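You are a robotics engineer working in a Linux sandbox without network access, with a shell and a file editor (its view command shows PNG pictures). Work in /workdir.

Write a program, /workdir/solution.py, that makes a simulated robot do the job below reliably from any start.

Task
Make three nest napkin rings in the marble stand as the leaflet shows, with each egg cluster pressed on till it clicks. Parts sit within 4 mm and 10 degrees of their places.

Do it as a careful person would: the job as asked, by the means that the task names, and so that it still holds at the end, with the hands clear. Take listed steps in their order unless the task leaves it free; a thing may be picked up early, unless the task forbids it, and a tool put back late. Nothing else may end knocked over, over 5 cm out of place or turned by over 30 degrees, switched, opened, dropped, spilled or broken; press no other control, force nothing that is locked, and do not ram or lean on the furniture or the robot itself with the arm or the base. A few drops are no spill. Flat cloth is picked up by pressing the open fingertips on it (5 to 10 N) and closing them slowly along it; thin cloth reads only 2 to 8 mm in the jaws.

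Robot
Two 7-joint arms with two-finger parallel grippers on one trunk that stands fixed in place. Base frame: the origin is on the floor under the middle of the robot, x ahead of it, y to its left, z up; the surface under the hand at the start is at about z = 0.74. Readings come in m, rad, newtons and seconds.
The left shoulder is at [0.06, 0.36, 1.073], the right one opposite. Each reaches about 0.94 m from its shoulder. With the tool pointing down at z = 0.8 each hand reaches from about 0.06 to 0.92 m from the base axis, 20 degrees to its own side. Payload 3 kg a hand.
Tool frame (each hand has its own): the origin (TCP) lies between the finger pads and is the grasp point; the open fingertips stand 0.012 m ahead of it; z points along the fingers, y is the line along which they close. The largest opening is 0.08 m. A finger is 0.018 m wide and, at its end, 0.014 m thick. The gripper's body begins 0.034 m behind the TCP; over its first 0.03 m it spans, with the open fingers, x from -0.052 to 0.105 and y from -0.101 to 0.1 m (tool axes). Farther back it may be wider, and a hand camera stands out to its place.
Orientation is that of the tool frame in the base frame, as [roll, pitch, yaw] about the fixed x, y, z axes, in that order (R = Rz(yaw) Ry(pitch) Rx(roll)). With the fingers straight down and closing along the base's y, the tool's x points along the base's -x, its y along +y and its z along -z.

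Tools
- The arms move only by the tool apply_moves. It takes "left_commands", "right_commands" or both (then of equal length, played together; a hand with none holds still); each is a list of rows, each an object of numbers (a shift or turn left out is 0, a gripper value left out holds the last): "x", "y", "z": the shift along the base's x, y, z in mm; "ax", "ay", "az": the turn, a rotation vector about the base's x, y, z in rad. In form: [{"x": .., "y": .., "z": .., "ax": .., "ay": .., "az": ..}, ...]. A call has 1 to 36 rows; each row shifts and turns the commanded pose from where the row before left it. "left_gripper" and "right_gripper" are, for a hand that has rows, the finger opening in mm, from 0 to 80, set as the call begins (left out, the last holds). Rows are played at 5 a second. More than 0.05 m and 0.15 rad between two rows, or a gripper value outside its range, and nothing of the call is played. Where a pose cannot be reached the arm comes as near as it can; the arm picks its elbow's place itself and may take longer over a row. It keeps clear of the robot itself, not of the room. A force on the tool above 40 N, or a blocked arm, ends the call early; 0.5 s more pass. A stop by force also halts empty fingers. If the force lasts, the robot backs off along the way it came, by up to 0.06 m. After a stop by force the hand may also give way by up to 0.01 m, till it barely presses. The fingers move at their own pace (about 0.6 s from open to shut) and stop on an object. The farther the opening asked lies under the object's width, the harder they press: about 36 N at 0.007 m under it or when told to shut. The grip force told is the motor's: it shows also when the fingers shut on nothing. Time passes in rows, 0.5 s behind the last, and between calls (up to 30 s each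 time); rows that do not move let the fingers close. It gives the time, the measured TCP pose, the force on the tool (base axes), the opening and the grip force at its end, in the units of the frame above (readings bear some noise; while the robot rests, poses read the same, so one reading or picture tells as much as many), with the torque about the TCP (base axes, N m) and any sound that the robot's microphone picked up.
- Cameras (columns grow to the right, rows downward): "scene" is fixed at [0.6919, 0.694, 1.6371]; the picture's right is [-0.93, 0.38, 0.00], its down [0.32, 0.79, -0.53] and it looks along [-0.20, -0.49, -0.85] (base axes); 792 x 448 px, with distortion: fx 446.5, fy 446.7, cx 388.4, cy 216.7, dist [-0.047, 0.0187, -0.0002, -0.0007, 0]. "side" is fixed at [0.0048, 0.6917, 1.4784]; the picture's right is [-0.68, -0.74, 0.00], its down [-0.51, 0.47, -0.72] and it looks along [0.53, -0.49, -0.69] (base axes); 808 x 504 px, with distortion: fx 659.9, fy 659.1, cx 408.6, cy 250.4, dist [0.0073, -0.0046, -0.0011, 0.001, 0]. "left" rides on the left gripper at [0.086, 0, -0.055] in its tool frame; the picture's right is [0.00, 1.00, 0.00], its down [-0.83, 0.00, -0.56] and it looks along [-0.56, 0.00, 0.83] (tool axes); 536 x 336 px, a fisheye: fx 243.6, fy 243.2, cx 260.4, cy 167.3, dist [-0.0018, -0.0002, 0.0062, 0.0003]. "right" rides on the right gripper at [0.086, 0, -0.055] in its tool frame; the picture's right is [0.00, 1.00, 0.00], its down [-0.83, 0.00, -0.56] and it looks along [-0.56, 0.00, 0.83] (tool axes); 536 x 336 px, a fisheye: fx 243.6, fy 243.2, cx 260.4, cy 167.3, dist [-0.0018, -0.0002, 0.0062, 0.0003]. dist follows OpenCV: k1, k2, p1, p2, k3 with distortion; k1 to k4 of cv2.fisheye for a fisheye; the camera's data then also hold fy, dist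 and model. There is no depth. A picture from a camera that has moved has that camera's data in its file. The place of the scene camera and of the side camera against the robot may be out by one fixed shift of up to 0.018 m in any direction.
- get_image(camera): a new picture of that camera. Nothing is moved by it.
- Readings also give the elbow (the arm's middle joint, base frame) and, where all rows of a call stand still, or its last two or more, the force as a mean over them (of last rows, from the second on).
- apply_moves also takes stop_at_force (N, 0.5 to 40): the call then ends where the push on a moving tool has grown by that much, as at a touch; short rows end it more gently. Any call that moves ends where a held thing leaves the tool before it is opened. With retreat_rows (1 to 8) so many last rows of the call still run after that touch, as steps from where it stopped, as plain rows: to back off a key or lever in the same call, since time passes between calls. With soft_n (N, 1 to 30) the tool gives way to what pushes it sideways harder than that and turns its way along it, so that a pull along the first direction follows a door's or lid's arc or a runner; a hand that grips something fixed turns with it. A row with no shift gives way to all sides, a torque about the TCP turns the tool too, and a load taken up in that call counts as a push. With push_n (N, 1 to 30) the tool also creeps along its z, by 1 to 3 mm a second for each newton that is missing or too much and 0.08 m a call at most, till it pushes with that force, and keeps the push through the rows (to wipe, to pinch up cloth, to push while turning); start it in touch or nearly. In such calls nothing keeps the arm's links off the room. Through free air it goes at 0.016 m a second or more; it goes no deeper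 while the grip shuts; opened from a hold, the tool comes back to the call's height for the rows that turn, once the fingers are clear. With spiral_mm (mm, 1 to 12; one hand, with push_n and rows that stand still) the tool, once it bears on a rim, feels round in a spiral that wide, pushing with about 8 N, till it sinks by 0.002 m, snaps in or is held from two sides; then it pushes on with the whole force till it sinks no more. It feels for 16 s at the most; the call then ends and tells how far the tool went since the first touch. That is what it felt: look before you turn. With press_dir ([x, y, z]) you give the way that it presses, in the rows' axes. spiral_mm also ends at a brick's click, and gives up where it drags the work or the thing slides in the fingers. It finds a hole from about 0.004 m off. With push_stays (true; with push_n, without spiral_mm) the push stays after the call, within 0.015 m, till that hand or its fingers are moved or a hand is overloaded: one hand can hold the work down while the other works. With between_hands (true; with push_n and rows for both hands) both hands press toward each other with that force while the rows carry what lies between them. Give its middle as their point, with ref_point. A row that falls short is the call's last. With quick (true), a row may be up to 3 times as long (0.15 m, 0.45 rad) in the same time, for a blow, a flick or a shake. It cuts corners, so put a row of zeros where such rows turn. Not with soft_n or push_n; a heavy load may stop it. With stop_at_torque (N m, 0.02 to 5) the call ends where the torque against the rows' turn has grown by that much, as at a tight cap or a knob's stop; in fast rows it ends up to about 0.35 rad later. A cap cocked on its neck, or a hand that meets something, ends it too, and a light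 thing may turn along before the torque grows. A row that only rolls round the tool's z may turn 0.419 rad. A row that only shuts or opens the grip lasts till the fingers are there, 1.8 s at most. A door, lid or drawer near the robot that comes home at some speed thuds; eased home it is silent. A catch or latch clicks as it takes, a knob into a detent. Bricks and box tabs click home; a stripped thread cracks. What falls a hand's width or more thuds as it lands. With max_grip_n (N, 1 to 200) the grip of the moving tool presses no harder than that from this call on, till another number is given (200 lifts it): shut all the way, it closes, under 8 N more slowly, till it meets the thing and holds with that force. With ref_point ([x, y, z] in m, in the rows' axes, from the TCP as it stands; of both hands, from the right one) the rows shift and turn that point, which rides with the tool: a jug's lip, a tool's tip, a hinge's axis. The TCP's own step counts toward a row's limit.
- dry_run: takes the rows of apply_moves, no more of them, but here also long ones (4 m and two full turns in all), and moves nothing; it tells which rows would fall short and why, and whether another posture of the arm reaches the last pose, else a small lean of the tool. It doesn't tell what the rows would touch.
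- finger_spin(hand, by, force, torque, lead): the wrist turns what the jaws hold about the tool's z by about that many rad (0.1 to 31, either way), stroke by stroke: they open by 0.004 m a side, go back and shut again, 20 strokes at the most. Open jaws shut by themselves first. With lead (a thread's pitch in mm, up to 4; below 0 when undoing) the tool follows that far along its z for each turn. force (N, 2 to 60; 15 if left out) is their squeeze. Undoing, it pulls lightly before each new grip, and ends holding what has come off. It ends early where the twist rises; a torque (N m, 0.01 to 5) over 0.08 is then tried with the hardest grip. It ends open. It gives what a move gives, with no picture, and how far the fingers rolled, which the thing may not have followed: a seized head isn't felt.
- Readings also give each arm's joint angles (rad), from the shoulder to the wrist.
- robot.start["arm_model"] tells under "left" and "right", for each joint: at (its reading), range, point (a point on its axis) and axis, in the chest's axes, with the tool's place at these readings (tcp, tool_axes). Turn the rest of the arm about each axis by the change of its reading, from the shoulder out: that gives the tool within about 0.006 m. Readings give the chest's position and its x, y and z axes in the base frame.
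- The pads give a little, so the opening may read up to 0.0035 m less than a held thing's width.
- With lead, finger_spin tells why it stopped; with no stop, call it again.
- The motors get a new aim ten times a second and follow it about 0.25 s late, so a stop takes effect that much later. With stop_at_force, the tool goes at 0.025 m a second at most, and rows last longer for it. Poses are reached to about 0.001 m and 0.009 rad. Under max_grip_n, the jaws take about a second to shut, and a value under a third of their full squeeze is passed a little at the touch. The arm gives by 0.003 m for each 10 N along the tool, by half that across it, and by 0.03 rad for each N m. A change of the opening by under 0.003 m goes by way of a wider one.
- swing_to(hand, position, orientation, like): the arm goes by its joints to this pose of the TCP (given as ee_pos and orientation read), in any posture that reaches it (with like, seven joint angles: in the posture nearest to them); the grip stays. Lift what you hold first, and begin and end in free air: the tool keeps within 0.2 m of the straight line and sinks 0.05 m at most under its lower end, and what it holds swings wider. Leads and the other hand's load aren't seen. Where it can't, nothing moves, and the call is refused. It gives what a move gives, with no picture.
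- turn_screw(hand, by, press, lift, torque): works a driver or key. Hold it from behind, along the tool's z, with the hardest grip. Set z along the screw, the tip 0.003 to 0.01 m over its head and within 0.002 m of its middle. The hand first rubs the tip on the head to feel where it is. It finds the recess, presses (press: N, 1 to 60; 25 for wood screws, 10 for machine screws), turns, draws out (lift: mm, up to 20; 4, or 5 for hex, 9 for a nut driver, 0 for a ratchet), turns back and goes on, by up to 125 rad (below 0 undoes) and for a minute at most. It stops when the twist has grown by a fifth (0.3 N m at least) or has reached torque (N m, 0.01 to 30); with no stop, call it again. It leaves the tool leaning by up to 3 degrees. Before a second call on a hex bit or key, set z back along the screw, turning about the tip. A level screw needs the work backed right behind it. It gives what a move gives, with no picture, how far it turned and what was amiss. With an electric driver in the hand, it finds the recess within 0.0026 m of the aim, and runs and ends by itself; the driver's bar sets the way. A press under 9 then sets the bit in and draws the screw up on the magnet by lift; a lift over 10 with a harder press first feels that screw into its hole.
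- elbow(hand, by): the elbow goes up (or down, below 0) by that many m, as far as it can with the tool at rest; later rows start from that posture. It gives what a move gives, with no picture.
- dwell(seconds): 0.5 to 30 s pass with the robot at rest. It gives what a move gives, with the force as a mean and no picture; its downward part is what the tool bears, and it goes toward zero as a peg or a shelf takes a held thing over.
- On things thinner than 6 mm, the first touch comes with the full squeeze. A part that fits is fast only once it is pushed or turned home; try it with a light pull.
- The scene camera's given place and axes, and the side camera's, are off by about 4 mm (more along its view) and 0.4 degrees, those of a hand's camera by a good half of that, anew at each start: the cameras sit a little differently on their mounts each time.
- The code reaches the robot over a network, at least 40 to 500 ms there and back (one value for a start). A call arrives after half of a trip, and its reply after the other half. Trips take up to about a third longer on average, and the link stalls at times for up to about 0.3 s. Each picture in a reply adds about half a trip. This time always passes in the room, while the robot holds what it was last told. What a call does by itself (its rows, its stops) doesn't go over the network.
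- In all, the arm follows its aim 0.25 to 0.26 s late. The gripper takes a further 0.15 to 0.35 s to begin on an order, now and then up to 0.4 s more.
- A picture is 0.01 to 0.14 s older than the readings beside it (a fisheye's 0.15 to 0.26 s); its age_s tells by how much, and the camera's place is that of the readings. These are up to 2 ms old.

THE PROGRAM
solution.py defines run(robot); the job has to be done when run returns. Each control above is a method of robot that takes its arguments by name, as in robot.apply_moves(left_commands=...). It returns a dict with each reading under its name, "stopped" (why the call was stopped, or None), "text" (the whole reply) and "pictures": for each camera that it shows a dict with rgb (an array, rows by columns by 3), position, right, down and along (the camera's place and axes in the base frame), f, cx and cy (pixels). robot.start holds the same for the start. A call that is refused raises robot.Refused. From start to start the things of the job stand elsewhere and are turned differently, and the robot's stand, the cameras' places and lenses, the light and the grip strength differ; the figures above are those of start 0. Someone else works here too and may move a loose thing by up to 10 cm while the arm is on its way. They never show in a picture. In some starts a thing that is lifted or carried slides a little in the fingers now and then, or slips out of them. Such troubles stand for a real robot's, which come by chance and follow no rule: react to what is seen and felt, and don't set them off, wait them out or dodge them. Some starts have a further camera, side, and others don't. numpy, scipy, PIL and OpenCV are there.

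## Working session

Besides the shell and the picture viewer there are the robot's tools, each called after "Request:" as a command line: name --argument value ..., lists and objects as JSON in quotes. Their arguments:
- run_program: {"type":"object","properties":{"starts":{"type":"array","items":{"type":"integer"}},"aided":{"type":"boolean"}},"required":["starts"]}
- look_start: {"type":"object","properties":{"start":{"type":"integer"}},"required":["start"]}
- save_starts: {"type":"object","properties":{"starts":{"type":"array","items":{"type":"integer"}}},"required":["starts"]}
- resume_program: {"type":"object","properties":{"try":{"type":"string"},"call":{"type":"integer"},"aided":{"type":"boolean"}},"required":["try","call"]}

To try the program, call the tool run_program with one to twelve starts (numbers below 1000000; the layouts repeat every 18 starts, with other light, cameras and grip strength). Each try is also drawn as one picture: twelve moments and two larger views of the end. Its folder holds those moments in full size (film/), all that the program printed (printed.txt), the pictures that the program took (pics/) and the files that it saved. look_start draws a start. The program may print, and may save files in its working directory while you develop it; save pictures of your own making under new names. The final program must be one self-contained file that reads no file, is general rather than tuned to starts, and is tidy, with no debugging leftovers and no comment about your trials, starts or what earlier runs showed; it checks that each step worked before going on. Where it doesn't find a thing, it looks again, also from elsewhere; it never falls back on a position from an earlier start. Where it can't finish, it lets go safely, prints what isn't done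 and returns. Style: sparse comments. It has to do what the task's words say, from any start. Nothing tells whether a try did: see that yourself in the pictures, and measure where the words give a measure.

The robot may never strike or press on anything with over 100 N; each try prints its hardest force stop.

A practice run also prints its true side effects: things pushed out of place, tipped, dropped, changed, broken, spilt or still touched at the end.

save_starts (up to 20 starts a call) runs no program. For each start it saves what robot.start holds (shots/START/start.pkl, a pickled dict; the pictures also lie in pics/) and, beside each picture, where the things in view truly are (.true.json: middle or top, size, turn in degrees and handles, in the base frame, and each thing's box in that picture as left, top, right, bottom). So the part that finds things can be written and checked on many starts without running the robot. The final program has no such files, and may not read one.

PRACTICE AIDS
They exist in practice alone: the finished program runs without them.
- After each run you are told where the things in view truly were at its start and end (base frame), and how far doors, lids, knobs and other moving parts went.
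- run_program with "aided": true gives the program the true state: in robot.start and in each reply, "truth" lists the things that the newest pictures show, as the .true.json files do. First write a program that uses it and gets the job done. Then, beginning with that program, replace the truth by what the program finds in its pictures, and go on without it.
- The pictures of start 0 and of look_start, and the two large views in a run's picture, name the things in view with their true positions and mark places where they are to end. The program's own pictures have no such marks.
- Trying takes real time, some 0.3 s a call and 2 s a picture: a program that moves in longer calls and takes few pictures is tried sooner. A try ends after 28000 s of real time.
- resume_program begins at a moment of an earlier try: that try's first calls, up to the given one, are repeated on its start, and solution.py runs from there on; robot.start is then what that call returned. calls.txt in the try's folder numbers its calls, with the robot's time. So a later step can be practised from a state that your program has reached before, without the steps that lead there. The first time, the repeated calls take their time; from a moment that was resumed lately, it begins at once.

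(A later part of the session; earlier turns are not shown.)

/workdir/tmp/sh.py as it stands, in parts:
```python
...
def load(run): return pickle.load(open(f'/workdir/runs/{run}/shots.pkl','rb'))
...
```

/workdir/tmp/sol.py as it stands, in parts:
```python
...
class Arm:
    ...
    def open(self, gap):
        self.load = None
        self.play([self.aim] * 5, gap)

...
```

Request:
run_program --starts '[42,43,44,45,46,47,48,49,50,51,52,53]' --aided true

```text
start 42: the program ran to its end; ended at 615 s after 294 calls; force stops 0; side effects: none; picture: runs/020_start42/film.png
truly, at the start (base frame, m): marble stand middle [0.624, 0.121, 0.751], turned -87.0 degrees; steel hoop middle [0.479, 0.416, 0.773], turned 147.0 degrees; fern sprig middle [0.396, 0.257, 0.744], turned -73.0 degrees; twig nest middle [0.603, -0.133, 0.747], turned -90.0 degrees; steel hoop middle [0.545, 0.341, 0.773], turned -172.0 degrees; fern sprig middle [0.642, 0.398, 0.744], turned 101.0 degrees; twig nest middle [0.508, 0.058, 0.747], turned -4.0 degrees; steel hoop middle [0.727, 0.005, 0.773], turned -106.0 degrees; fern sprig middle [0.508, 0.178, 0.744], turned -172.0 degrees; twig nest middle [0.597, -0.283, 0.747], turned -125.0 degrees; egg cluster middle [0.743, -0.243, 0.753], turned -14.0 degrees; egg cluster middle [0.675, -0.116, 0.753], turned -180.0 degrees; egg cluster middle [0.503, -0.253, 0.753], turned 99.0 degrees; leaflet middle [0.898, 0.08, 0.873], turned -90.0 degrees
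truly, at the end (base frame, m): marble stand middle [0.624, 0.121, 0.751], turned -87.0 degrees; steel hoop middle [0.619, 0.22, 0.784], turned 93.0 degrees; fern sprig middle [0.625, 0.119, 0.803], turned -87.0 degrees; twig nest middle [0.619, 0.22, 0.814], turned -56.0 degrees; steel hoop middle [0.624, 0.119, 0.784], turned 93.0 degrees; fern sprig middle [0.62, 0.22, 0.803], turned 93.0 degrees; twig nest middle [0.624, 0.119, 0.814], turned -62.0 degrees; steel hoop middle [0.63, 0.021, 0.784], turned -87.0 degrees; fern sprig middle [0.63, 0.021, 0.803], turned -88.0 degrees; twig nest middle [0.631, 0.021, 0.814], turned -93.0 degrees; egg cluster middle [0.63, 0.019, 0.825], turned -87.0 degrees; egg cluster middle [0.624, 0.118, 0.825], turned -88.0 degrees; egg cluster middle [0.619, 0.218, 0.825], turned -88.0 degrees
calls 294 pics 61 clock 615.4 cpu 34

start 43: the program ran to its end; ended at 665 s after 303 calls; force stops 0; side effects: none; picture: runs/020_start43/film.png
truly, at the start (base frame, m): marble stand middle [0.585, 0.18, 0.751], turned -78.0 degrees; steel hoop middle [0.694, 0.051, 0.773], turned -96.0 degrees; fern sprig middle [0.756, 0.185, 0.744], turned 113.0 degrees; twig nest middle [0.443, 0.212, 0.747], turned 97.0 degrees; steel hoop middle [0.441, 0.149, 0.773], turned 165.0 degrees; fern sprig middle [0.713, 0.454, 0.744], turned 139.0 degrees; twig nest middle [0.452, 0.065, 0.747], turned 33.0 degrees; steel hoop middle [0.577, 0.383, 0.773], turned 151.0 degrees; fern sprig middle [0.384, 0.366, 0.744], turned -84.0 degrees; twig nest middle [0.794, -0.111, 0.747], turned -177.0 degrees; egg cluster middle [0.691, -0.154, 0.753], turned 90.0 degrees; egg cluster middle [0.866, -0.175, 0.753], turned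 48.0 degrees; egg cluster middle [0.71, -0.082, 0.753], turned -76.0 degrees
truly, at the end (base frame, m): marble stand middle [0.585, 0.18, 0.751], turned -78.0 degrees; steel hoop middle [0.584, 0.179, 0.784], turned -78.0 degrees; fern sprig middle [0.564, 0.276, 0.803], turned 103.0 degrees; twig nest middle [0.584, 0.179, 0.814], turned 49.0 degrees; steel hoop middle [0.605, 0.081, 0.784], turned 102.0 degrees; fern sprig middle [0.584, 0.179, 0.803], turned 102.0 degrees; twig nest middle [0.563, 0.276, 0.814], turned 46.0 degrees; steel hoop middle [0.564, 0.276, 0.784], turned 102.0 degrees; fern sprig middle [0.605, 0.081, 0.803], turned -78.0 degrees; twig nest middle [0.605, 0.081, 0.814], turned -165.0 degrees; egg cluster middle [0.585, 0.178, 0.825], turned -76.0 degrees; egg cluster middle [0.606, 0.079, 0.825], turned -77.0 degrees; egg cluster middle [0.564, 0.274, 0.825], turned -77.0 degrees
miss egg cluster 271
calls 303 pics 62 clock 665.0 cpu 35

start 44: the program ran to its end; ended at 581 s after 295 calls; force stops 0; side effects: none; picture: runs/020_start44/film.png
truly, at the start (base frame, m): marble stand middle [0.605, 0.05, 0.751], turned -90.0 degrees; steel hoop middle [0.614, 0.341, 0.773], turned 23.0 degrees; fern sprig middle [0.476, 0.092, 0.744], turned 129.0 degrees; twig nest middle [0.52, -0.014, 0.747], turned -179.0 degrees; steel hoop middle [0.729, 0.041, 0.773], turned -30.0 degrees; fern sprig middle [0.41, 0.257, 0.744], turned 109.0 degrees; twig nest middle [0.704, -0.151, 0.747], turned -70.0 degrees; steel hoop middle [0.69, 0.28, 0.773], turned 178.0 degrees; fern sprig middle [0.527, 0.228, 0.744], turned 90.0 degrees; twig nest middle [0.712, 0.155, 0.747], turned -15.0 degrees; egg cluster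 middle [0.419, -0.147, 0.753], turned -157.0 degrees; egg cluster middle [0.734, -0.07, 0.753], turned -136.0 degrees; egg cluster middle [0.48, -0.217, 0.753], turned 52.0 degrees
truly, at the end (base frame, m): marble stand middle [0.605, 0.05, 0.751], turned -90.0 degrees; steel hoop middle [0.604, -0.048, 0.784], turned -90.0 degrees; fern sprig middle [0.606, 0.15, 0.803], turned -91.0 degrees; twig nest middle [0.604, -0.048, 0.814], turned -81.0 degrees; steel hoop middle [0.604, 0.05, 0.784], turned -90.0 degrees; fern sprig middle [0.604, 0.05, 0.803], turned 91.0 degrees; twig nest middle [0.606, 0.15, 0.814], turned -40.0 degrees; steel hoop middle [0.605, 0.15, 0.784], turned 90.0 degrees; fern sprig middle [0.604, -0.048, 0.803], turned 90.0 degrees; twig nest middle [0.604, 0.05, 0.814], turned -45.0 degrees; egg cluster middle [0.605, 0.148, 0.825], turned -90.0 degrees; egg cluster middle [0.604, -0.05, 0.825], turned -89.0 degrees; egg cluster middle [0.604, 0.048, 0.825], turned -89.0 degrees
calls 295 pics 61 clock 580.7 cpu 38

start 45: the program ran to its end; ended at 640 s after 308 calls; force stops 0; side effects: none; picture: runs/020_start45/film.png
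truly, at the start (base frame, m): marble stand middle [0.59, 0.35, 0.751], turned 88.0 degrees; steel hoop middle [0.67, 0.279, 0.773], turned -69.0 degrees; fern sprig middle [0.513, 0.103, 0.744], turned -137.0 degrees; twig nest middle [0.732, -0.112, 0.747], turned 53.0 degrees; steel hoop middle [0.751, 0.342, 0.773], turned 81.0 degrees; fern sprig middle [0.415, 0.428, 0.744], turned 160.0 degrees; twig nest middle [0.447, -0.044, 0.747], turned -21.0 degrees; steel hoop middle [0.623, 0.146, 0.773], turned -60.0 degrees; fern sprig middle [0.43, 0.307, 0.744], turned -119.0 degrees; twig nest middle [0.726, 0.028, 0.747], turned -106.0 degrees; egg cluster middle [0.653, 0.012, 0.753], turned 173.0 degrees; egg cluster middle [0.562, -0.005, 0.753], turned -9.0 degrees; egg cluster middle [0.742, 0.174, 0.753], turned 79.0 degrees; leaflet middle [0.897, 0.203, 0.873], turned -95.0 degrees
truly, at the end (base frame, m): marble stand middle [0.59, 0.349, 0.751], turned 88.0 degrees; steel hoop middle [0.592, 0.448, 0.784], turned -92.0 degrees; fern sprig middle [0.587, 0.25, 0.803], turned -91.0 degrees; twig nest middle [0.587, 0.25, 0.814], turned 40.0 degrees; steel hoop middle [0.587, 0.25, 0.784], turned 88.0 degrees; fern sprig middle [0.59, 0.349, 0.803], turned -91.0 degrees; twig nest middle [0.591, 0.448, 0.814], turned 37.0 degrees; steel hoop middle [0.589, 0.349, 0.784], turned -92.0 degrees; fern sprig middle [0.592, 0.448, 0.803], turned -92.0 degrees; twig nest middle [0.59, 0.349, 0.814], turned -130.0 degrees; egg cluster middle [0.592, 0.446, 0.825], turned -92.0 degrees; egg cluster middle [0.589, 0.347, 0.825], turned -92.0 degrees; egg cluster middle [0.586, 0.248, 0.825], turned -93.0 degrees
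put down 90
calls 308 pics 64 clock 639.8 cpu 35

start 46: the program ran to its end; ended at 1242 s after 632 calls; force stops 0; side effects: none; picture: runs/020_start46/film.png
truly, at the start (base frame, m): marble stand middle [0.605, 0.2, 0.751], turned -90.0 degrees; steel hoop middle [0.451, 0.329, 0.773], turned -10.0 degrees; fern sprig middle [0.711, 0.369, 0.744], turned -54.0 degrees; twig nest middle [0.711, 0.034, 0.747], turned 79.0 degrees; steel hoop middle [0.707, 0.162, 0.773], turned 36.0 degrees; fern sprig middle [0.519, 0.423, 0.744], turned 35.0 degrees; twig nest middle [0.733, 0.267, 0.747], turned -152.0 degrees; steel hoop middle [0.762, 0.505, 0.773], turned 77.0 degrees; fern sprig middle [0.481, 0.186, 0.744], turned -35.0 degrees; twig nest middle [0.847, -0.116, 0.747], turned 29.0 degrees; egg cluster middle [0.552, -0.044, 0.753], turned 146.0 degrees; egg cluster middle [0.646, -0.013, 0.753], turned 156.0 degrees; egg cluster middle [0.612, -0.189, 0.753], turned 95.0 degrees; leaflet middle [0.905, 0.256, 0.873], turned -91.0 degrees
truly, at the end (base frame, m): marble stand middle [0.605, 0.2, 0.751], turned -90.0 degrees; steel hoop middle [0.604, 0.3, 0.784], turned -90.0 degrees; fern sprig middle [0.604, 0.1, 0.803], turned 90.0 degrees; twig nest middle [0.604, 0.3, 0.814], turned 111.0 degrees; steel hoop middle [0.605, 0.202, 0.784], turned 90.0 degrees; fern sprig middle [0.605, 0.201, 0.803], turned 92.0 degrees; twig nest middle [0.605, 0.202, 0.814], turned 163.0 degrees; steel hoop middle [0.604, 0.1, 0.784], turned 90.0 degrees; fern sprig middle [0.604, 0.3, 0.803], turned 90.0 degrees; twig nest middle [0.604, 0.1, 0.814], turned 89.0 degrees; egg cluster middle [0.605, 0.2, 0.825], turned -90.0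 degrees; egg cluster middle [0.604, 0.298, 0.825], turned -90.0 degrees; egg cluster middle [0.604, 0.098, 0.825], turned -89.0 degrees
the hoop slipped out of the fingers
exam hoop 0.57 t90 98
put down 194
a tumbled hoop has been put down anew
exam hoop 0.71 t90 226
put down 252
a tumbled hoop has been put down anew
exam hoop 0.62 t0 287
the hoop slipped out of the fingers
exam hoop 0.58 t0 351
the fingers didn't get hold of the nest
exam nest 0.57 t1 505
calls 632 pics 125 clock 1242.1 cpu 158

start 47: the program ran to its end; ended at 571 s after 291 calls; force stops 0; side effects: none; picture: runs/020_start47/film.png
truly, at the start (base frame, m): marble stand middle [0.481, 0.198, 0.751], turned 167.0 degrees; steel hoop middle [0.58, 0.08, 0.773], turned -109.0 degrees; fern sprig middle [0.594, 0.4, 0.744], turned 129.0 degrees; twig nest middle [0.596, -0.214, 0.747], turned 9.0 degrees; steel hoop middle [0.708, 0.304, 0.773], turned -132.0 degrees; fern sprig middle [0.358, 0.344, 0.744], turned -150.0 degrees; twig nest middle [0.452, -0.223, 0.747], turned 89.0 degrees; steel hoop middle [0.506, 0.463, 0.773], turned 66.0 degrees; fern sprig middle [0.606, 0.54, 0.744], turned 113.0 degrees; twig nest middle [0.735, -0.058, 0.747], turned -17.0 degrees; egg cluster middle [0.61, -0.03, 0.753], turned -137.0 degrees; egg cluster middle [0.353, 0.029, 0.753], turned 159.0 degrees; egg cluster middle [0.487, -0.064, 0.753], turned -43.0 degrees; leaflet middle [0.887, 0.252, 0.873], turned -90.0 degrees
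truly, at the end (base frame, m): marble stand middle [0.481, 0.198, 0.751], turned 167.0 degrees; steel hoop middle [0.48, 0.197, 0.784], turned -13.0 degrees; fern sprig middle [0.383, 0.22, 0.803], turned -12.0 degrees; twig nest middle [0.58, 0.176, 0.814], turned 25.0 degrees; steel hoop middle [0.579, 0.176, 0.784], turned -13.0 degrees; fern sprig middle [0.579, 0.176, 0.803], turned 167.0 degrees; twig nest middle [0.382, 0.22, 0.814], turned 136.0 degrees; steel hoop middle [0.383, 0.22, 0.784], turned 167.0 degrees; fern sprig middle [0.481, 0.197, 0.803], turned -13.0 degrees; twig nest middle [0.481, 0.198, 0.814], turned 1.0 degrees; egg cluster middle [0.482, 0.197, 0.825], turned -13.0 degrees; egg cluster middle [0.581, 0.175, 0.825], turned -12.0 degrees; egg cluster middle [0.385, 0.22, 0.825], turned -12.0 degrees
calls 291 pics 61 clock 571.4 cpu 30

start 48: the program ran to its end; ended at 590 s after 298 calls; force stops 0; side effects: none; picture: runs/020_start48/film.png
truly, at the start (base frame, m): marble stand middle [0.649, 0.195, 0.751], turned -88.0 degrees; steel hoop middle [0.795, 0.226, 0.773], turned -93.0 degrees; fern sprig middle [0.674, 0.425, 0.744], turned 104.0 degrees; twig nest middle [0.82, -0.003, 0.747], turned 96.0 degrees; steel hoop middle [0.473, 0.152, 0.773], turned -49.0 degrees; fern sprig middle [0.505, 0.32, 0.744], turned -88.0 degrees; twig nest middle [0.515, -0.141, 0.747], turned -79.0 degrees; steel hoop middle [0.785, 0.317, 0.773], turned 56.0 degrees; fern sprig middle [0.4, 0.436, 0.744], turned -50.0 degrees; twig nest middle [0.735, -0.176, 0.747], turned 90.0 degrees; egg cluster middle [0.779, 0.163, 0.753], turned -177.0 degrees; egg cluster middle [0.738, -0.002, 0.753], turned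 -76.0 degrees; egg cluster middle [0.483, 0.046, 0.753], turned 118.0 degrees; leaflet middle [0.98, 0.203, 0.873], turned -92.0 degrees
truly, at the end (base frame, m): marble stand middle [0.649, 0.195, 0.751], turned -88.0 degrees; steel hoop middle [0.649, 0.195, 0.784], turned -88.0 degrees; fern sprig middle [0.649, 0.196, 0.803], turned 92.0 degrees; twig nest middle [0.651, 0.093, 0.814], turned 158.0 degrees; steel hoop middle [0.645, 0.295, 0.784], turned -88.0 degrees; fern sprig middle [0.645, 0.295, 0.803], turned -87.0 degrees; twig nest middle [0.645, 0.295, 0.814], turned -42.0 degrees; steel hoop middle [0.652, 0.094, 0.784], turned 92.0 degrees; fern sprig middle [0.651, 0.093, 0.803], turned -87.0 degrees; twig nest middle [0.649, 0.196, 0.814], turned 66.0 degrees; egg cluster middle [0.649, 0.193, 0.825], turned -88.0 degrees; egg cluster middle [0.652, 0.092, 0.825], turned -88.0 degrees; egg cluster middle [0.645, 0.293, 0.825], turned -88.0 degrees
miss egg cluster 245
calls 298 pics 62 clock 590.3 cpu 38

start 49: the program ran to its end; ended at 679 s after 307 calls; force stops 0; side effects: none; picture: runs/020_start49/film.png
truly, at the start (base frame, m): marble stand middle [0.615, 0.206, 0.751], turned 169.0 degrees; steel hoop middle [0.576, 0.031, 0.773], turned -62.0 degrees; fern sprig middle [0.371, 0.467, 0.744], turned -126.0 degrees; twig nest middle [0.353, -0.037, 0.747], turned 38.0 degrees; steel hoop middle [0.561, 0.307, 0.773], turned 9.0 degrees; fern sprig middle [0.709, 0.56, 0.744], turned -125.0 degrees; twig nest middle [0.586, -0.136, 0.747], turned -152.0 degrees; steel hoop middle [0.755, 0.414, 0.773], turned -123.0 degrees; fern sprig middle [0.557, 0.398, 0.744], turned 112.0 degrees; twig nest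 middle [0.75, 0.011, 0.747], turned -102.0 degrees; egg cluster middle [0.622, -0.038, 0.753], turned 167.0 degrees; egg cluster middle [0.666, 0.041, 0.753], turned 144.0 degrees; egg cluster middle [0.724, -0.142, 0.753], turned -157.0 degrees; leaflet middle [0.907, 0.164, 0.873], turned -90.0 degrees
truly, at the end (base frame, m): marble stand middle [0.615, 0.206, 0.751], turned 169.0 degrees; steel hoop middle [0.615, 0.205, 0.784], turned -11.0 degrees; fern sprig middle [0.713, 0.187, 0.803], turned 169.0 degrees; twig nest middle [0.616, 0.205, 0.814], turned 86.0 degrees; steel hoop middle [0.517, 0.225, 0.784], turned -11.0 degrees; fern sprig middle [0.517, 0.225, 0.803], turned 169.0 degrees; twig nest middle [0.517, 0.225, 0.814], turned -134.0 degrees; steel hoop middle [0.713, 0.187, 0.784], turned -12.0 degrees; fern sprig middle [0.615, 0.206, 0.803], turned -11.0 degrees; twig nest middle [0.713, 0.187, 0.814], turned -144.0 degrees; egg cluster middle [0.519, 0.225, 0.825], turned -11.0 degrees; egg cluster middle [0.617, 0.205, 0.825], turned -10.0 degrees; egg cluster middle [0.715, 0.186, 0.825], turned -12.0 degrees
the fern is no longer where it was
exam fern 0.71 t1 126
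calls 307 pics 69 clock 678.5 cpu 46

start 50: the program ran to its end; ended at 704 s after 349 calls; force stops 0; side effects: none; picture: runs/020_start50/film.png
truly, at the start (base frame, m): marble stand middle [0.621, 0.056, 0.751], turned -96.0 degrees; steel hoop middle [0.606, 0.286, 0.773], turned -128.0 degrees; fern sprig middle [0.355, 0.211, 0.744], turned 125.0 degrees; twig nest middle [0.524, 0.162, 0.747], turned 146.0 degrees; steel hoop middle [0.712, 0.192, 0.773], turned 74.0 degrees; fern sprig middle [0.621, 0.431, 0.744], turned 98.0 degrees; twig nest middle [0.422, -0.278, 0.747], turned -144.0 degrees; steel hoop middle [0.446, 0.091, 0.773], turned 166.0 degrees; fern sprig middle [0.389, 0.423, 0.744], turned -126.0 degrees; twig nest middle [0.641, -0.164, 0.747], turned -22.0 degrees; egg cluster middle [0.51, -0.09, 0.753], turned -23.0 degrees; egg cluster middle [0.646, -0.342, 0.753], turned 158.0 degrees; egg cluster middle [0.876, -0.159, 0.753], turned 83.0 degrees; leaflet middle [0.856, 0.205, 0.873], turned -91.0 degrees
truly, at the end (base frame, m): marble stand middle [0.621, 0.056, 0.751], turned -96.0 degrees; steel hoop middle [0.631, 0.155, 0.784], turned -96.0 degrees; fern sprig middle [0.611, -0.042, 0.803], turned -96.0 degrees; twig nest middle [0.611, -0.042, 0.814], turned 110.0 degrees; steel hoop middle [0.611, -0.042, 0.784], turned 84.0 degrees; fern sprig middle [0.631, 0.154, 0.803], turned 85.0 degrees; twig nest middle [0.631, 0.154, 0.814], turned -120.0 degrees; steel hoop middle [0.622, 0.056, 0.784], turned 84.0 degrees; fern sprig middle [0.622, 0.055, 0.803], turned -95.0 degrees; twig nest middle [0.621, 0.055, 0.814], turned 3.0 degrees; egg cluster middle [0.631, 0.153, 0.825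], turned -96.0 degrees; egg cluster middle [0.621, 0.054, 0.825], turned -97.0 degrees; egg cluster middle [0.611, -0.044, 0.825], turned -98.0 degrees
put down 91
the fern is no longer where it was
exam fern 0.71 t1 191
calls 349 pics 77 clock 704.2 cpu 53

start 51: the program ran to its end; ended at 730 s after 317 calls; force stops 0; side effects: none; picture: runs/020_start51/film.png
truly, at the start (base frame, m): marble stand middle [0.586, 0.279, 0.751], turned -74.0 degrees; steel hoop middle [0.419, 0.276, 0.773], turned 88.0 degrees; fern sprig middle [0.731, 0.366, 0.744], turned -87.0 degrees; twig nest middle [0.655, -0.072, 0.747], turned -29.0 degrees; steel hoop middle [0.662, 0.537, 0.773], turned 57.0 degrees; fern sprig middle [0.729, 0.463, 0.744], turned 159.0 degrees; twig nest middle [0.458, 0.199, 0.747], turned -169.0 degrees; steel hoop middle [0.458, 0.545, 0.773], turned -41.0 degrees; fern sprig middle [0.704, 0.641, 0.744], turned -82.0 degrees; twig nest middle [0.707, 0.068, 0.747], turned 62.0 degrees; egg cluster middle [0.778, -0.002, 0.753], turned -23.0 degrees; egg cluster middle [0.71, 0.268, 0.753], turned -53.0 degrees; egg cluster middle [0.385, 0.139, 0.753], turned 85.0 degrees
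truly, at the end (base frame, m): marble stand middle [0.586, 0.279, 0.751], turned -74.0 degrees; steel hoop middle [0.586, 0.279, 0.784], turned 106.0 degrees; fern sprig middle [0.559, 0.374, 0.803], turned -75.0 degrees; twig nest middle [0.613, 0.182, 0.814], turned -14.0 degrees; steel hoop middle [0.614, 0.182, 0.784], turned -74.0 degrees; fern sprig middle [0.614, 0.182, 0.803], turned 106.0 degrees; twig nest middle [0.586, 0.279, 0.814], turned -152.0 degrees; steel hoop middle [0.559, 0.375, 0.784], turned -74.0 degrees; fern sprig middle [0.585, 0.279, 0.803], turned -73.0 degrees; twig nest middle [0.559, 0.375, 0.814], turned 78.0 degrees; egg cluster middle [0.614, 0.18, 0.825], turned -74.0 degrees; egg cluster middle [0.586, 0.277, 0.825], turned -73.0 degrees; egg cluster middle [0.559, 0.373, 0.825], turned -75.0 degrees
the fingers didn't get hold of the fern
exam fern 0.69 t1 173
calls 317 pics 69 clock 729.4 cpu 47

start 52: the program ran to its end; ended at 672 s after 290 calls; force stops 0; side effects: none; picture: runs/020_start52/film.png
truly, at the start (base frame, m): marble stand middle [0.498, 0.13, 0.751], turned 0.0 degrees; steel hoop middle [0.725, 0.594, 0.773], turned -83.0 degrees; fern sprig middle [0.69, 0.441, 0.744], turned -104.0 degrees; twig nest middle [0.375, -0.047, 0.747], turned 167.0 degrees; steel hoop middle [0.586, 0.398, 0.773], turned 41.0 degrees; fern sprig middle [0.527, 0.614, 0.744], turned -161.0 degrees; twig nest middle [0.707, -0.03, 0.747], turned 152.0 degrees; steel hoop middle [0.713, 0.37, 0.773], turned -23.0 degrees; fern sprig middle [0.545, 0.284, 0.744], turned 61.0 degrees; twig nest middle [0.69, 0.215, 0.747], turned 8.0 degrees; egg cluster middle [0.499, 0.025, 0.753], turned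 38.0 degrees; egg cluster middle [0.634, -0.062, 0.753], turned -104.0 degrees; egg cluster middle [0.656, -0.169, 0.753], turned -3.0 degrees; leaflet middle [0.906, 0.144, 0.873], turned -93.0 degrees
truly, at the end (base frame, m): marble stand middle [0.498, 0.13, 0.751], turned 0.0 degrees; steel hoop middle [0.599, 0.131, 0.784], turned 0.0 degrees; fern sprig middle [0.497, 0.131, 0.803], turned -180.0 degrees; twig nest middle [0.498, 0.131, 0.814], turned -163.0 degrees; steel hoop middle [0.497, 0.131, 0.784], turned 0.0 degrees; fern sprig middle [0.599, 0.131, 0.803], turned 180.0 degrees; twig nest middle [0.599, 0.131, 0.814], turned -177.0 degrees; steel hoop middle [0.397, 0.13, 0.784], turned 0.0 degrees; fern sprig middle [0.398, 0.13, 0.803], turned 1.0 degrees; twig nest middle [0.397, 0.13, 0.814], turned 38.0 degrees; egg cluster middle [0.601, 0.131, 0.825], turned 0.0 degrees; egg cluster middle [0.399, 0.13, 0.825], turned 1.0 degrees; egg cluster middle [0.499, 0.131, 0.825], turned 1.0 degrees
calls 290 pics 61 clock 672.1 cpu 34

start 53: the program ran to its end; ended at 784 s after 351 calls; force stops 0; side effects: none; picture: runs/020_start53/film.png
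truly, at the start (base frame, m): marble stand middle [0.667, 0.194, 0.751], turned -91.0 degrees; steel hoop middle [0.71, 0.602, 0.773], turned -29.0 degrees; fern sprig middle [0.605, 0.526, 0.744], turned 74.0 degrees; twig nest middle [0.633, -0.02, 0.747], turned -4.0 degrees; steel hoop middle [0.731, 0.396, 0.773], turned 153.0 degrees; fern sprig middle [0.559, 0.233, 0.744], turned -79.0 degrees; twig nest middle [0.528, 0.082, 0.747], turned -119.0 degrees; steel hoop middle [0.855, 0.528, 0.773], turned -78.0 degrees; fern sprig middle [0.773, 0.299, 0.744], turned -164.0 degrees; twig nest middle [0.586, -0.176, 0.747], turned -61.0 degrees; egg cluster middle [0.695, -0.135, 0.753], turned 36.0 degrees; egg cluster middle [0.77, 0.062, 0.753], turned -169.0 degrees; egg cluster middle [0.807, -0.041, 0.753], turned -17.0 degrees
truly, at the end (base frame, m): marble stand middle [0.667, 0.194, 0.751], turned -91.0 degrees; steel hoop middle [0.669, 0.293, 0.784], turned -91.0 degrees; fern sprig middle [0.668, 0.192, 0.803], turned 88.0 degrees; twig nest middle [0.669, 0.292, 0.814], turned -5.0 degrees; steel hoop middle [0.668, 0.193, 0.784], turned 89.0 degrees; fern sprig middle [0.669, 0.293, 0.803], turned -91.0 degrees; twig nest middle [0.668, 0.192, 0.815], turned -149.0 degrees; steel hoop middle [0.665, 0.093, 0.784], turned -92.0 degrees; fern sprig middle [0.665, 0.094, 0.803], turned 89.0 degrees; twig nest middle [0.665, 0.094, 0.814], turned -32.0 degrees; egg cluster middle [0.669, 0.291, 0.825], turned -91.0 degrees; egg cluster middle [0.668, 0.191, 0.825], turned -92.0 degrees; egg cluster middle [0.665, 0.092, 0.825], turned -91.0 degrees
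put down 85
the fingers didn't get hold of the fern
exam fern 0.73 t1 187
calls 351 pics 77 clock 783.7 cpu 53
```

```bash
cd /workdir; for n in 46 51 53; do echo == $n; grep -n -B22 "didn't get hold" runs/020_start$n/log.txt | cut -c1-260; done
```

```text
== 46
577-[454 851s]     l 4 [ -1.    0.4 -18. ] {} -> [604.7 298.7 839.9] gap 49.5 F [0.6, 0.4, -0.2]  
578-[455 852s]     l 3 [-0.   0.1 -3.9] {} -> [604.7 298.8 836.5] gap 49.5 F [-0.7, 0.1, 0.8]  
579-[456 855s]     l 16 [  0.    0.  -18.8] {'stop_at_force': 4} -> [604.9 299.5 822.9] gap 49.5 F [0.1, -0.1, 0.9] stopped in row 14 (left hand): the force on the tool changed by as much as was asked; the commanded pose now lies on the row's line, as far alon
580-[456 855s] LOWER nest True [0.3 0.5 0.2]
581-[457 857s]     l 4 [0. 0. 0.] {'left_gripper': 63.5} -> [605.  299.4 823. ] gap 63.7 F [-0.1, 0.0, 0.7]  
582-[458 859s]     l 5 [ 0.  0. 45.] {} -> [605.  298.8 867.5] gap 63.7 F [0.3, 0.4, 0.3]  
583-[459 859s] look 89 left [605.2 298.7 126.4] yaw -50.0 tilt 0.2 bias [-0.2  0.1 -0.2] [ 0.2 -0.1 -0. ]
584-[459 859s] fit nest [604.6 299.7  67.2] yaw 29.7 tilt 0.0 off [ 0.2  0.6 -0. ] rot [0. 0. 0.] score 0.60 e 0.60 c 0.96 n 132
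585-[460 861s]     l 3 [ 0.   0.  13.3] {} -> [604.8 298.9 880. ] gap 63.7 F [-0.1, 0.2, 0.6]  
586-[461 864s]     l 12 [ 63.2 -17.2   0.3] {'left_gripper': 70.0} -> [667.1 281.5 880.7] gap 69.5 F [-0.2, 0.3, -0.6]  
587-[462 867s]     l 12 [ 63.6 -17.1   0.1] {'left_gripper': 70.0} -> [731.  264.5 880.6] gap 69.5 F [-0.8, -0.1, 0.4]  
588-[463 867s] look 90 left [730.8 264.5 139.9] yaw -140.1 tilt 0.2 bias [-0.1 -0.1 -0.6] [-0.  -0.1 -0. ]
589-[463 867s] fit nest [732.7 266.2   0. ] yaw 0.0 tilt 0.0 off [ 2.2 -0.6 -0. ] rot [0. 0. 0.] score 0.60 e 0.60 c 0.98 n 131
590-[464 869s]     l 5 [  1.6   1.7 -56. ] {'left_gripper': 70.0} -> [733.2 267.  824.6] gap 69.5 F [0.2, -0.4, 0.3]  
591-[465 871s]     l 4 [ -0.1  -0.2 -27.7] {'left_gripper': 70.0} -> [732.8 265.1 798.2] gap 69.5 F [0.4, 0.6, 0.2]  
592-[466 871s] look 91 left [732.7 264.8  57.1] yaw -140.1 tilt 0.3 bias [-0.3  0.1 -0.2] [-0.  -0.2 -0. ]
593-[466 871s] fit nest [733.1 266.3   0. ] yaw 0.0 tilt 0.0 off [ 0.4  0.2 -0. ] rot [0. 0. 0.] score 0.65 e 0.65 c 0.95 n 133
594-[466 871s] APPROACH True nest [733.1 266.3   0. ] yaw 0.0 tilt 0.0 left  [733.1 266.3  14.5] yaw -140.0 tilt 0.0
595-[467 873s]     l 3 [0.4 0.7 0. ] {} -> [733.8 266.5 797.3] gap 69.5 F [0.6, -0.2, -0.5]  
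596-[468 876s]     l 14 [  0.    0.  -41.8] {'stop_at_force': 4} -> [734.  267.  756.4] gap 69.5 F [0.1, 0.8, -0.3]  
597-[469 881s]     l 7 [0. 0. 0.] {'max_grip_n': 20, 'left_gripper': 0.0} -> [733.9 267.  756.4] gap 0.2 F [-0.5, -0.2, 0.3]  
598-[470 883s]     l 4 [0. 0. 0.] {'left_gripper': 70.0} -> [733.9 267.  756.4] gap 69.6 F [0.7, 0.2, -0.4]  
599:[470 883s] SETBACK the fingers didn't get hold of the nest
== 51
178-[128 280s] fit ring1 [586.4 279.5   0. ] yaw -74.4 tilt 0.0 off [-1.   0.3  0. ] rot [0.  0.  0.4] score 0.54 e 0.54 c 1.00 n 122
179-[129 283s]     l 4 [  7.8 -22.  -19.1] {} -> [586.7 279.3 840.5] gap 17.2 F [-0.4, -0.1, -0.9]  
180-[130 284s]     l 3 [ 0.1 -0.  -4. ] {} -> [587.  279.3 836.6] gap 17.2 F [-0.1, 0.0, 0.8]  
181-[131 289s]     l 23 [  0.    0.  -27.4] {'stop_at_force': 4} -> [586.9 279.6 814.7] gap 17.2 F [0.2, 0.1, 0.0] stopped in row 20 (left hand): the force on the tool changed by as much as was asked; the commanded pose now lies on the row's line, as far along
182-[131 289s] LOWER fern True [-0.   0.4  0.6]
183-[132 291s]     l 4 [0. 0. 0.] {'left_gripper': 31.0} -> [588.  280.2 814.7] gap 31.4 F [0.1, 0.1, -0.2]  
184-[133 293s]     l 5 [ 0.  0. 45.] {} -> [587.8 279.9 859.9] gap 31.4 F [-0.5, -0.3, 0.5]  
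185-[134 293s] look 30 left [587.9 280.5 118.8] yaw 16.4 tilt 0.6 bias [-0.2  0.6 -0.1] [-0.   0.1 -0. ]
186-[134 293s] fit fern [585.1 279.4  58.6] yaw 105.8 tilt 0.0 off [ 1.3  0.2 -0. ] rot [0.  0.  0.2] score 0.57 e 0.59 c 0.68 n 66
187-[135 295s]     l 3 [ 0.   0.  21.4] {} -> [586.9 279.1 879.9] gap 31.4 F [1.2, 0.2, -0.8]  
188-[136 299s]     l 12 [142.3 183.7   0.3] {'left_gripper': 70.0} -> [730.6 463.8 881. ] gap 70.0 F [0.6, -0.1, 0.7]  
189-[137 299s] look 31 left [730.9 464.2 140.2] yaw 22.7 tilt 0.1 bias [-0.4  0.2 -0.4] [-0.1  0.  -0.1]
190-[137 299s] fit fern [729.1 464.    0. ] yaw 159.1 tilt 0.0 off [0.4 0.4 0. ] rot [-0.  -0.   0.4] score 0.71 e 0.71 c 1.00 n 67
191-[138 301s]     l 5 [ -1.    0.3 -64. ] {'left_gripper': 70.0} -> [729.1 464.4 817.2] gap 70.0 F [0.1, 0.3, -0.5]  
192-[139 303s]     l 4 [ -0.1  -0.2 -20.8] {'left_gripper': 70.0} -> [727.8 464.9 796.6] gap 70.0 F [-0.2, 0.2, -0.2]  
193-[140 303s] look 32 left [728.  465.2  55.5] yaw 22.2 tilt 0.2 bias [-0.3  0.3 -0.1] [-0.1  0.  -0.1]
194-[140 303s] fit fern [728.6 462.8   0. ] yaw 158.9 tilt 0.0 off [ 0.9 -0.9  0. ] rot [-0.  -0.   0.2] score 0.74 e 0.74 c 1.00 n 67
195-[140 303s] APPROACH True fern [728.6 462.8   0. ] yaw 158.9 tilt 0.0 left  [728.6 462.8  13.5] yaw 21.9 tilt 0.0
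196-[141 305s]     l 3 [-0.1 -1.5  0. ] {} -> [727.9 461.9 797.2] gap 70.0 F [-0.6, 0.4, 0.2]  
197-[142 309s]     l 15 [  0.   0. -42.] {'stop_at_force': 4} -> [728.3 461.2 755. ] gap 70.0 F [-0.3, 0.0, -0.9]  
198-[143 314s]     l 7 [0. 0. 0.] {'max_grip_n': 20, 'left_gripper': 0.0} -> [728.4 461.2 755.2] gap 23.1 F [-0.7, 0.2, 0.6]  
199-[144 316s]     l 4 [0. 0. 0.] {'left_gripper': 70.0} -> [728.3 461.2 755.2] gap 70.4 F [0.6, 0.5, 0.1]  
200:[144 316s] SETBACK the fingers didn't get hold of the fern
== 53
195-[141 311s] fit ring1 [667.  193.2   0. ] yaw -91.6 tilt 0.0 off [-1.7  0.6 -0. ] rot [-0.   0.   0.1] score 0.53 e 0.53 c 1.00 n 125
196-[142 313s]     l 4 [  0.8 -23.5 -17.9] {} -> [667.  193.5 840.6] gap 17.5 F [0.3, 0.4, 0.2]  
197-[143 314s]     l 3 [ 0.2 -0.  -4.1] {} -> [667.2 193.4 836. ] gap 17.5 F [0.0, -0.2, 0.1]  
198-[144 320s]     l 23 [  0.    0.  -27.4] {'stop_at_force': 4} -> [667.9 193.3 813.1] gap 17.5 F [0.6, -0.2, -0.8] stopped in row 22 (left hand): the force on the tool changed by as much as was asked; the commanded pose now lies on the row's line, as far alo
199-[144 320s] LOWER fern True [ 0.2 -0.1 -0.7]
200-[145 322s]     l 4 [0. 0. 0.] {'left_gripper': 31.0} -> [667.9 193.2 813.1] gap 31.7 F [0.5, -0.3, 0.9]  
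201-[146 324s]     l 5 [ 0.  0. 45.] {} -> [666.3 193.5 858.6] gap 31.7 F [0.0, 0.1, 0.8]  
202-[147 324s] look 33 left [666.6 193.3 116.9] yaw -1.5 tilt 0.3 bias [-0.3 -0.2  0.2] [ 0.   0.1 -0.1]
203-[147 324s] fit fern [667.3 193.1  58.6] yaw 88.7 tilt 0.0 off [-0.3 -0.1  0. ] rot [-0.   0.  -0.1] score 0.52 e 0.52 c 0.70 n 66
204-[148 326s]     l 3 [ 0.   0.  23.4] {} -> [667.6 193.8 881.9] gap 31.7 F [0.0, -0.1, 0.0]  
205-[150 329s]     l 9 [105.5 105.7  -0.1] {'left_gripper': 70.0} -> [773.6 298.6 880.7] gap 70.1 F [-0.2, 0.0, 1.0]  
206-[151 329s] look 34 left [773.6 298.1 139.1] yaw -27.0 tilt 0.2 bias [-0.2 -0.5  0.2] [ 0.   0.1 -0. ]
207-[151 329s] fit fern [772.1 298.9   0. ] yaw 15.7 tilt 0.0 off [ 1.  -0.6  0. ] rot [-0.   0.   0.4] score 0.69 e 0.69 c 1.00 n 67
208-[152 332s]     l 5 [ -0.9   0.4 -64. ] {'left_gripper': 70.0} -> [772.1 298.8 817.6] gap 70.1 F [-0.9, 0.5, 0.2]  
209-[153 333s]     l 4 [  0.    0.2 -20.3] {'left_gripper': 70.0} -> [771.3 299.3 796. ] gap 70.1 F [-0.2, 0.1, 0.4]  
210-[154 333s] look 35 left [771.6 299.   54.7] yaw -26.9 tilt 0.0 bias [-0.4 -0.1 -0.2] [ 0.   0.1 -0.1]
211-[154 333s] fit fern [772.3 299.3   0. ] yaw 15.9 tilt 0.0 off [0.  0.5 0. ] rot [-0.   0.  -0.2] score 0.75 e 0.75 c 1.00 n 67
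212-[154 333s] APPROACH True fern [772.3 299.3   0. ] yaw 15.9 tilt 0.0 left  [772.3 299.3  13.5] yaw -27.1 tilt 0.0
213-[155 335s]     l 3 [0.1 0.2 0. ] {} -> [771.4 299.1 796.1] gap 70.1 F [-0.9, 0.0, 0.1]  
214-[156 339s]     l 14 [  0.    0.  -41.8] {'stop_at_force': 4} -> [772.  299.8 754.7] gap 70.1 F [-0.1, -0.6, -0.6]  
215-[157 343s]     l 7 [0. 0. 0.] {'max_grip_n': 20, 'left_gripper': 0.0} -> [772.  299.8 754.8] gap 22.2 F [0.4, 0.4, -0.2]  
216-[158 345s]     l 4 [0. 0. 0.] {'left_gripper': 70.0} -> [772.  299.8 754.9] gap 69.9 F [0.0, 0.3, 0.4]  
217:[158 345s] SETBACK the fingers didn't get hold of the fern
```

```bash
cd /workdir; grep -v '^\[[0-9]* [0-9]*s\]     ' runs/020_start46/log.txt | grep -v '] look' | grep -v manages | cut -c1-200 | sed -n '1,400p' | grep -E 'SETBACK|TUMBLED|GRIP|PUT|LOWER|^      [0-9]' | head -70; python - <<'EOF'
import pickle
S=pickle.load(open('/workdir/runs/020_start46/shots.pkl','rb'))
for k in range(90,104):
    print(k,[[round(1000*x) for x in t['centre']] for t in S[k]['truth'] if 'nest' in t['name']])
EOF
```

```text
[38 81s] GRIP hoop [450.7 328.5   0. ] yaw -9.4 tilt 0.0 left width 22 cost 0.0 rest [0. 0. 0.] yaw 0.0 tilt 0.0 tool [450.7 328.5  44. ] yaw -9.4 tilt 0.0
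[45 96s] LOWER hoop True [-0.  -0.   0.7]
[59 120s] GRIP hoop [707.6 162.1   0. ] yaw 36.2 tilt 0.0 left width 22 cost 0.0 rest [0. 0. 0.] yaw 0.0 tilt 0.0 tool [707.6 162.1  44. ] yaw -143.8 tilt 0.0
[61 124s] SETBACK the hoop slipped out of the fingers
[98 203s] TUMBLED hoop [707.6 161.5   0. ] 
      0.57 [714.7 150.1  10.6] yaw 37.1 tilt 90.0 
      0.57 [714.8 150.2  10.6] yaw 36.9 tilt 90.1 
      0.56 [714.  149.6  10.9] yaw 39.4 tilt 90.6
[186 256s] GRIP hoop [714.7 150.1  10.6] yaw 37.1 tilt 90.0 left width 47.8 cost 35.1 rest [ 0.1 23.4 11.1] yaw 0.0 tilt 90.1 tool [727.8 132.9  14.6] yaw -37.9 tilt 0.5
[194 274s] PUT DOWN
[194 274s] SETBACK a tumbled hoop has been put down anew
[226 346s] TUMBLED hoop [473.9  52.2   0. ] 
      0.71 [459.7  68.9  10.9] yaw -141.9 tilt 90.3 
      0.71 [459.7  68.9  10.9] yaw 38.2 tilt 90.4 
      0.71 [459.8  68.9  10.8] yaw 38.1 tilt 90.2
[244 381s] GRIP hoop [459.7  68.9  10.9] yaw -141.9 tilt 90.3 left width 47.8 cost 24.4 rest [ 3.5 -5.9  4. ] yaw 1.0 tilt 15.9 tool [474.   45.7  17.2] yaw -82.4 tilt 44.0
[252 396s] PUT DOWN
[252 396s] SETBACK a tumbled hoop has been put down anew
[287 472s] TUMBLED hoop [468.9  53.2   0. ] 
      0.62 [468.5  53.1  -0.2] yaw 28.2 tilt 0.3 
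      0.62 [468.5  53.1  -0.2] yaw 28.1 tilt 0.3 
      0.62 [468.5  53.1  -0.2] yaw 28.1 tilt 0.3
[297 508s] GRIP hoop [469.2  53.3   0. ] yaw 28.2 tilt 0.0 left width 22 cost 0.0 rest [0. 0. 0.] yaw 0.0 tilt 0.0 tool [469.2  53.3  44. ] yaw -151.8 tilt 0.0
[306 526s] LOWER hoop True [-0.1  0.5  0.3]
[319 549s] GRIP hoop [762.2 505.1   0. ] yaw 77.4 tilt 0.0 left width 4 cost 0.0 rest [0. 0. 0.] yaw 0.0 tilt 0.0 tool [762.2 505.1  62. ] yaw -42.6 tilt 0.0
[321 556s] SETBACK the hoop slipped out of the fingers
[351 624s] TUMBLED hoop [604.3 388.    0. ] 
      0.58 [603.9 387.7  -0.2] yaw 77.4 tilt 0.5 
      0.58 [603.9 387.7  -0.2] yaw 77.4 tilt 0.5 
      0.54 [604.8 387.5  -0.6] yaw 75.6 tilt 1.0
[360 653s] GRIP hoop [604.  388.5   0. ] yaw 77.7 tilt 0.0 left width 22 cost 0.0 rest [0. 0. 0.] yaw 0.0 tilt 0.0 tool [604.  388.5  44. ] yaw -102.3 tilt 0.0
[369 674s] LOWER hoop True [-0.2 -0.1  0.3]
[382 696s] GRIP fern [481.2 186.    0. ] yaw 145.5 tilt 0.0 left width 17 cost 0.0 rest [0. 0. 0.] yaw 0.0 tilt 0.0 tool [481.2 186.   13.5] yaw -124.5 tilt 0.0
[389 715s] LOWER fern True [ 1.   0.1 -0. ]
[409 751s] GRIP fern [518.7 422.4   0. ] yaw 34.8 tilt 0.0 left width 17 cost 0.0 rest [0. 0. 0.] yaw 0.0 tilt 0.0 tool [518.7 422.4  13.5] yaw -55.2 tilt 0.0
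[415 768s] LOWER fern True [ 0.2  0.4 -0.5]
[429 795s] GRIP fern [711.  369.6   0. ] yaw 126.3 tilt 0.0 left width 17 cost 0.0 rest [0. 0. 0.] yaw 0.0 tilt 0.0 tool [711.  369.6  13.5] yaw -143.7 tilt 0.0
[436 815s] LOWER fern True [ 0.4  0.5 -0.9]
[450 840s] GRIP nest [710.5  34.2   0. ] yaw 0.0 tilt 0.0 left width 49.5 cost 0.0 rest [0. 0. 0.] yaw 0.0 tilt 0.0 tool [710.5  34.2  14.5] yaw -80.0 tilt 0.0
[456 855s] LOWER nest True [0.3 0.5 0.2]
[470 883s] SETBACK the fingers didn't get hold of the nest
[505 964s] TUMBLED nest [673.3 204.9   0. ] 
      0.57 [679.8 208.6  -0.5] yaw -0.0 tilt 1.3 
      0.57 [679.8 208.5  -0.5] yaw 0.0 tilt 0.9 
      0.57 [679.8 208.5  -0.5] yaw -119.7 tilt 0.9
[516 993s] GRIP nest [680.  208.8   0. ] yaw -0.0 tilt 0.0 left width 49.5 cost 7.7 rest [0. 0. 0.] yaw 0.0 tilt 0.0 tool [682.6 208.8  17. ] yaw -0.0 tilt 22.0
[522 1006s] LOWER nest True [ 0.4 -0.5  0.3]
[550 1061s] GRIP nest [ 845.2 -117.     0. ] yaw 0.0 tilt 0.0 right width 49.5 cost 4.2 rest [0. 0. 0.] yaw 0.0 tilt 0.0 tool [ 843.8 -117.5   16.1] yaw 20.0 tilt 12.0
[555 1074s] LOWER nest True [ 0.4 -0.2  0.5]
[572 1110s] GRIP egg cluster [647.6 -13.5   0. ] yaw 156.3 tilt 0.0 left width 27.5 cost 0.0 rest [0. 0. 0.] yaw 0.0 tilt 0.0 tool [645.5 -12.6  22.5] yaw -113.7 tilt 0.0
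[580 1130s] LOWER egg cluster True [ 1.4 -0.3  0.4]
[593 1156s] GRIP egg cluster [553.3 -45.5   0. ] yaw 145.5 tilt 0.0 left width 27.5 cost 0.0 rest [0. 0. 0.] yaw 0.0 tilt 0.0 tool [551.4 -44.2  22.5] yaw -124.5 tilt 0.0
[601 1174s] LOWER egg cluster True [ 0.7  0.3 -0.4]
[615 1203s] GRIP egg cluster [ 611.7 -192.4    0. ] yaw 94.0 tilt 0.0 right width 27.5 cost 0.0 rest [0. 0. 0.] yaw 0.0 tilt 0.0 tool [ 611.5 -190.1   22.5] yaw 4.0 tilt 0.0
[624 1224s] LOWER egg cluster True [ 0.6  1.  -0.3]
90 [[605, 300, 814], [733, 267, 747], [847, -116, 747]]
91 [[605, 300, 814], [733, 267, 747], [847, -116, 747]]
92 [[605, 300, 814], [680, 209, 747], [847, -116, 747]]
93 [[605, 300, 814], [680, 209, 747], [847, -116, 747]]
94 [[605, 300, 814], [680, 209, 747], [847, -116, 747]]
95 [[605, 300, 814], [680, 209, 747], [847, -116, 747]]
96 [[605, 300, 814], [680, 209, 747], [847, -116, 747]]
97 [[605, 300, 814], [680, 209, 747], [847, -116, 747]]
98 [[605, 300, 814], [680, 209, 747], [847, -116, 747]]
99 [[605, 300, 814], [680, 209, 747], [847, -116, 747]]
100 [[605, 300, 814], [680, 209, 747], [847, -116, 747]]
101 [[605, 300, 814], [680, 209, 747], [847, -116, 747]]
102 [[605, 300, 814], [680, 209, 747], [847, -116, 747]]
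103 [[605, 300, 814], [680, 209, 747], [847, -116, 747]]
```

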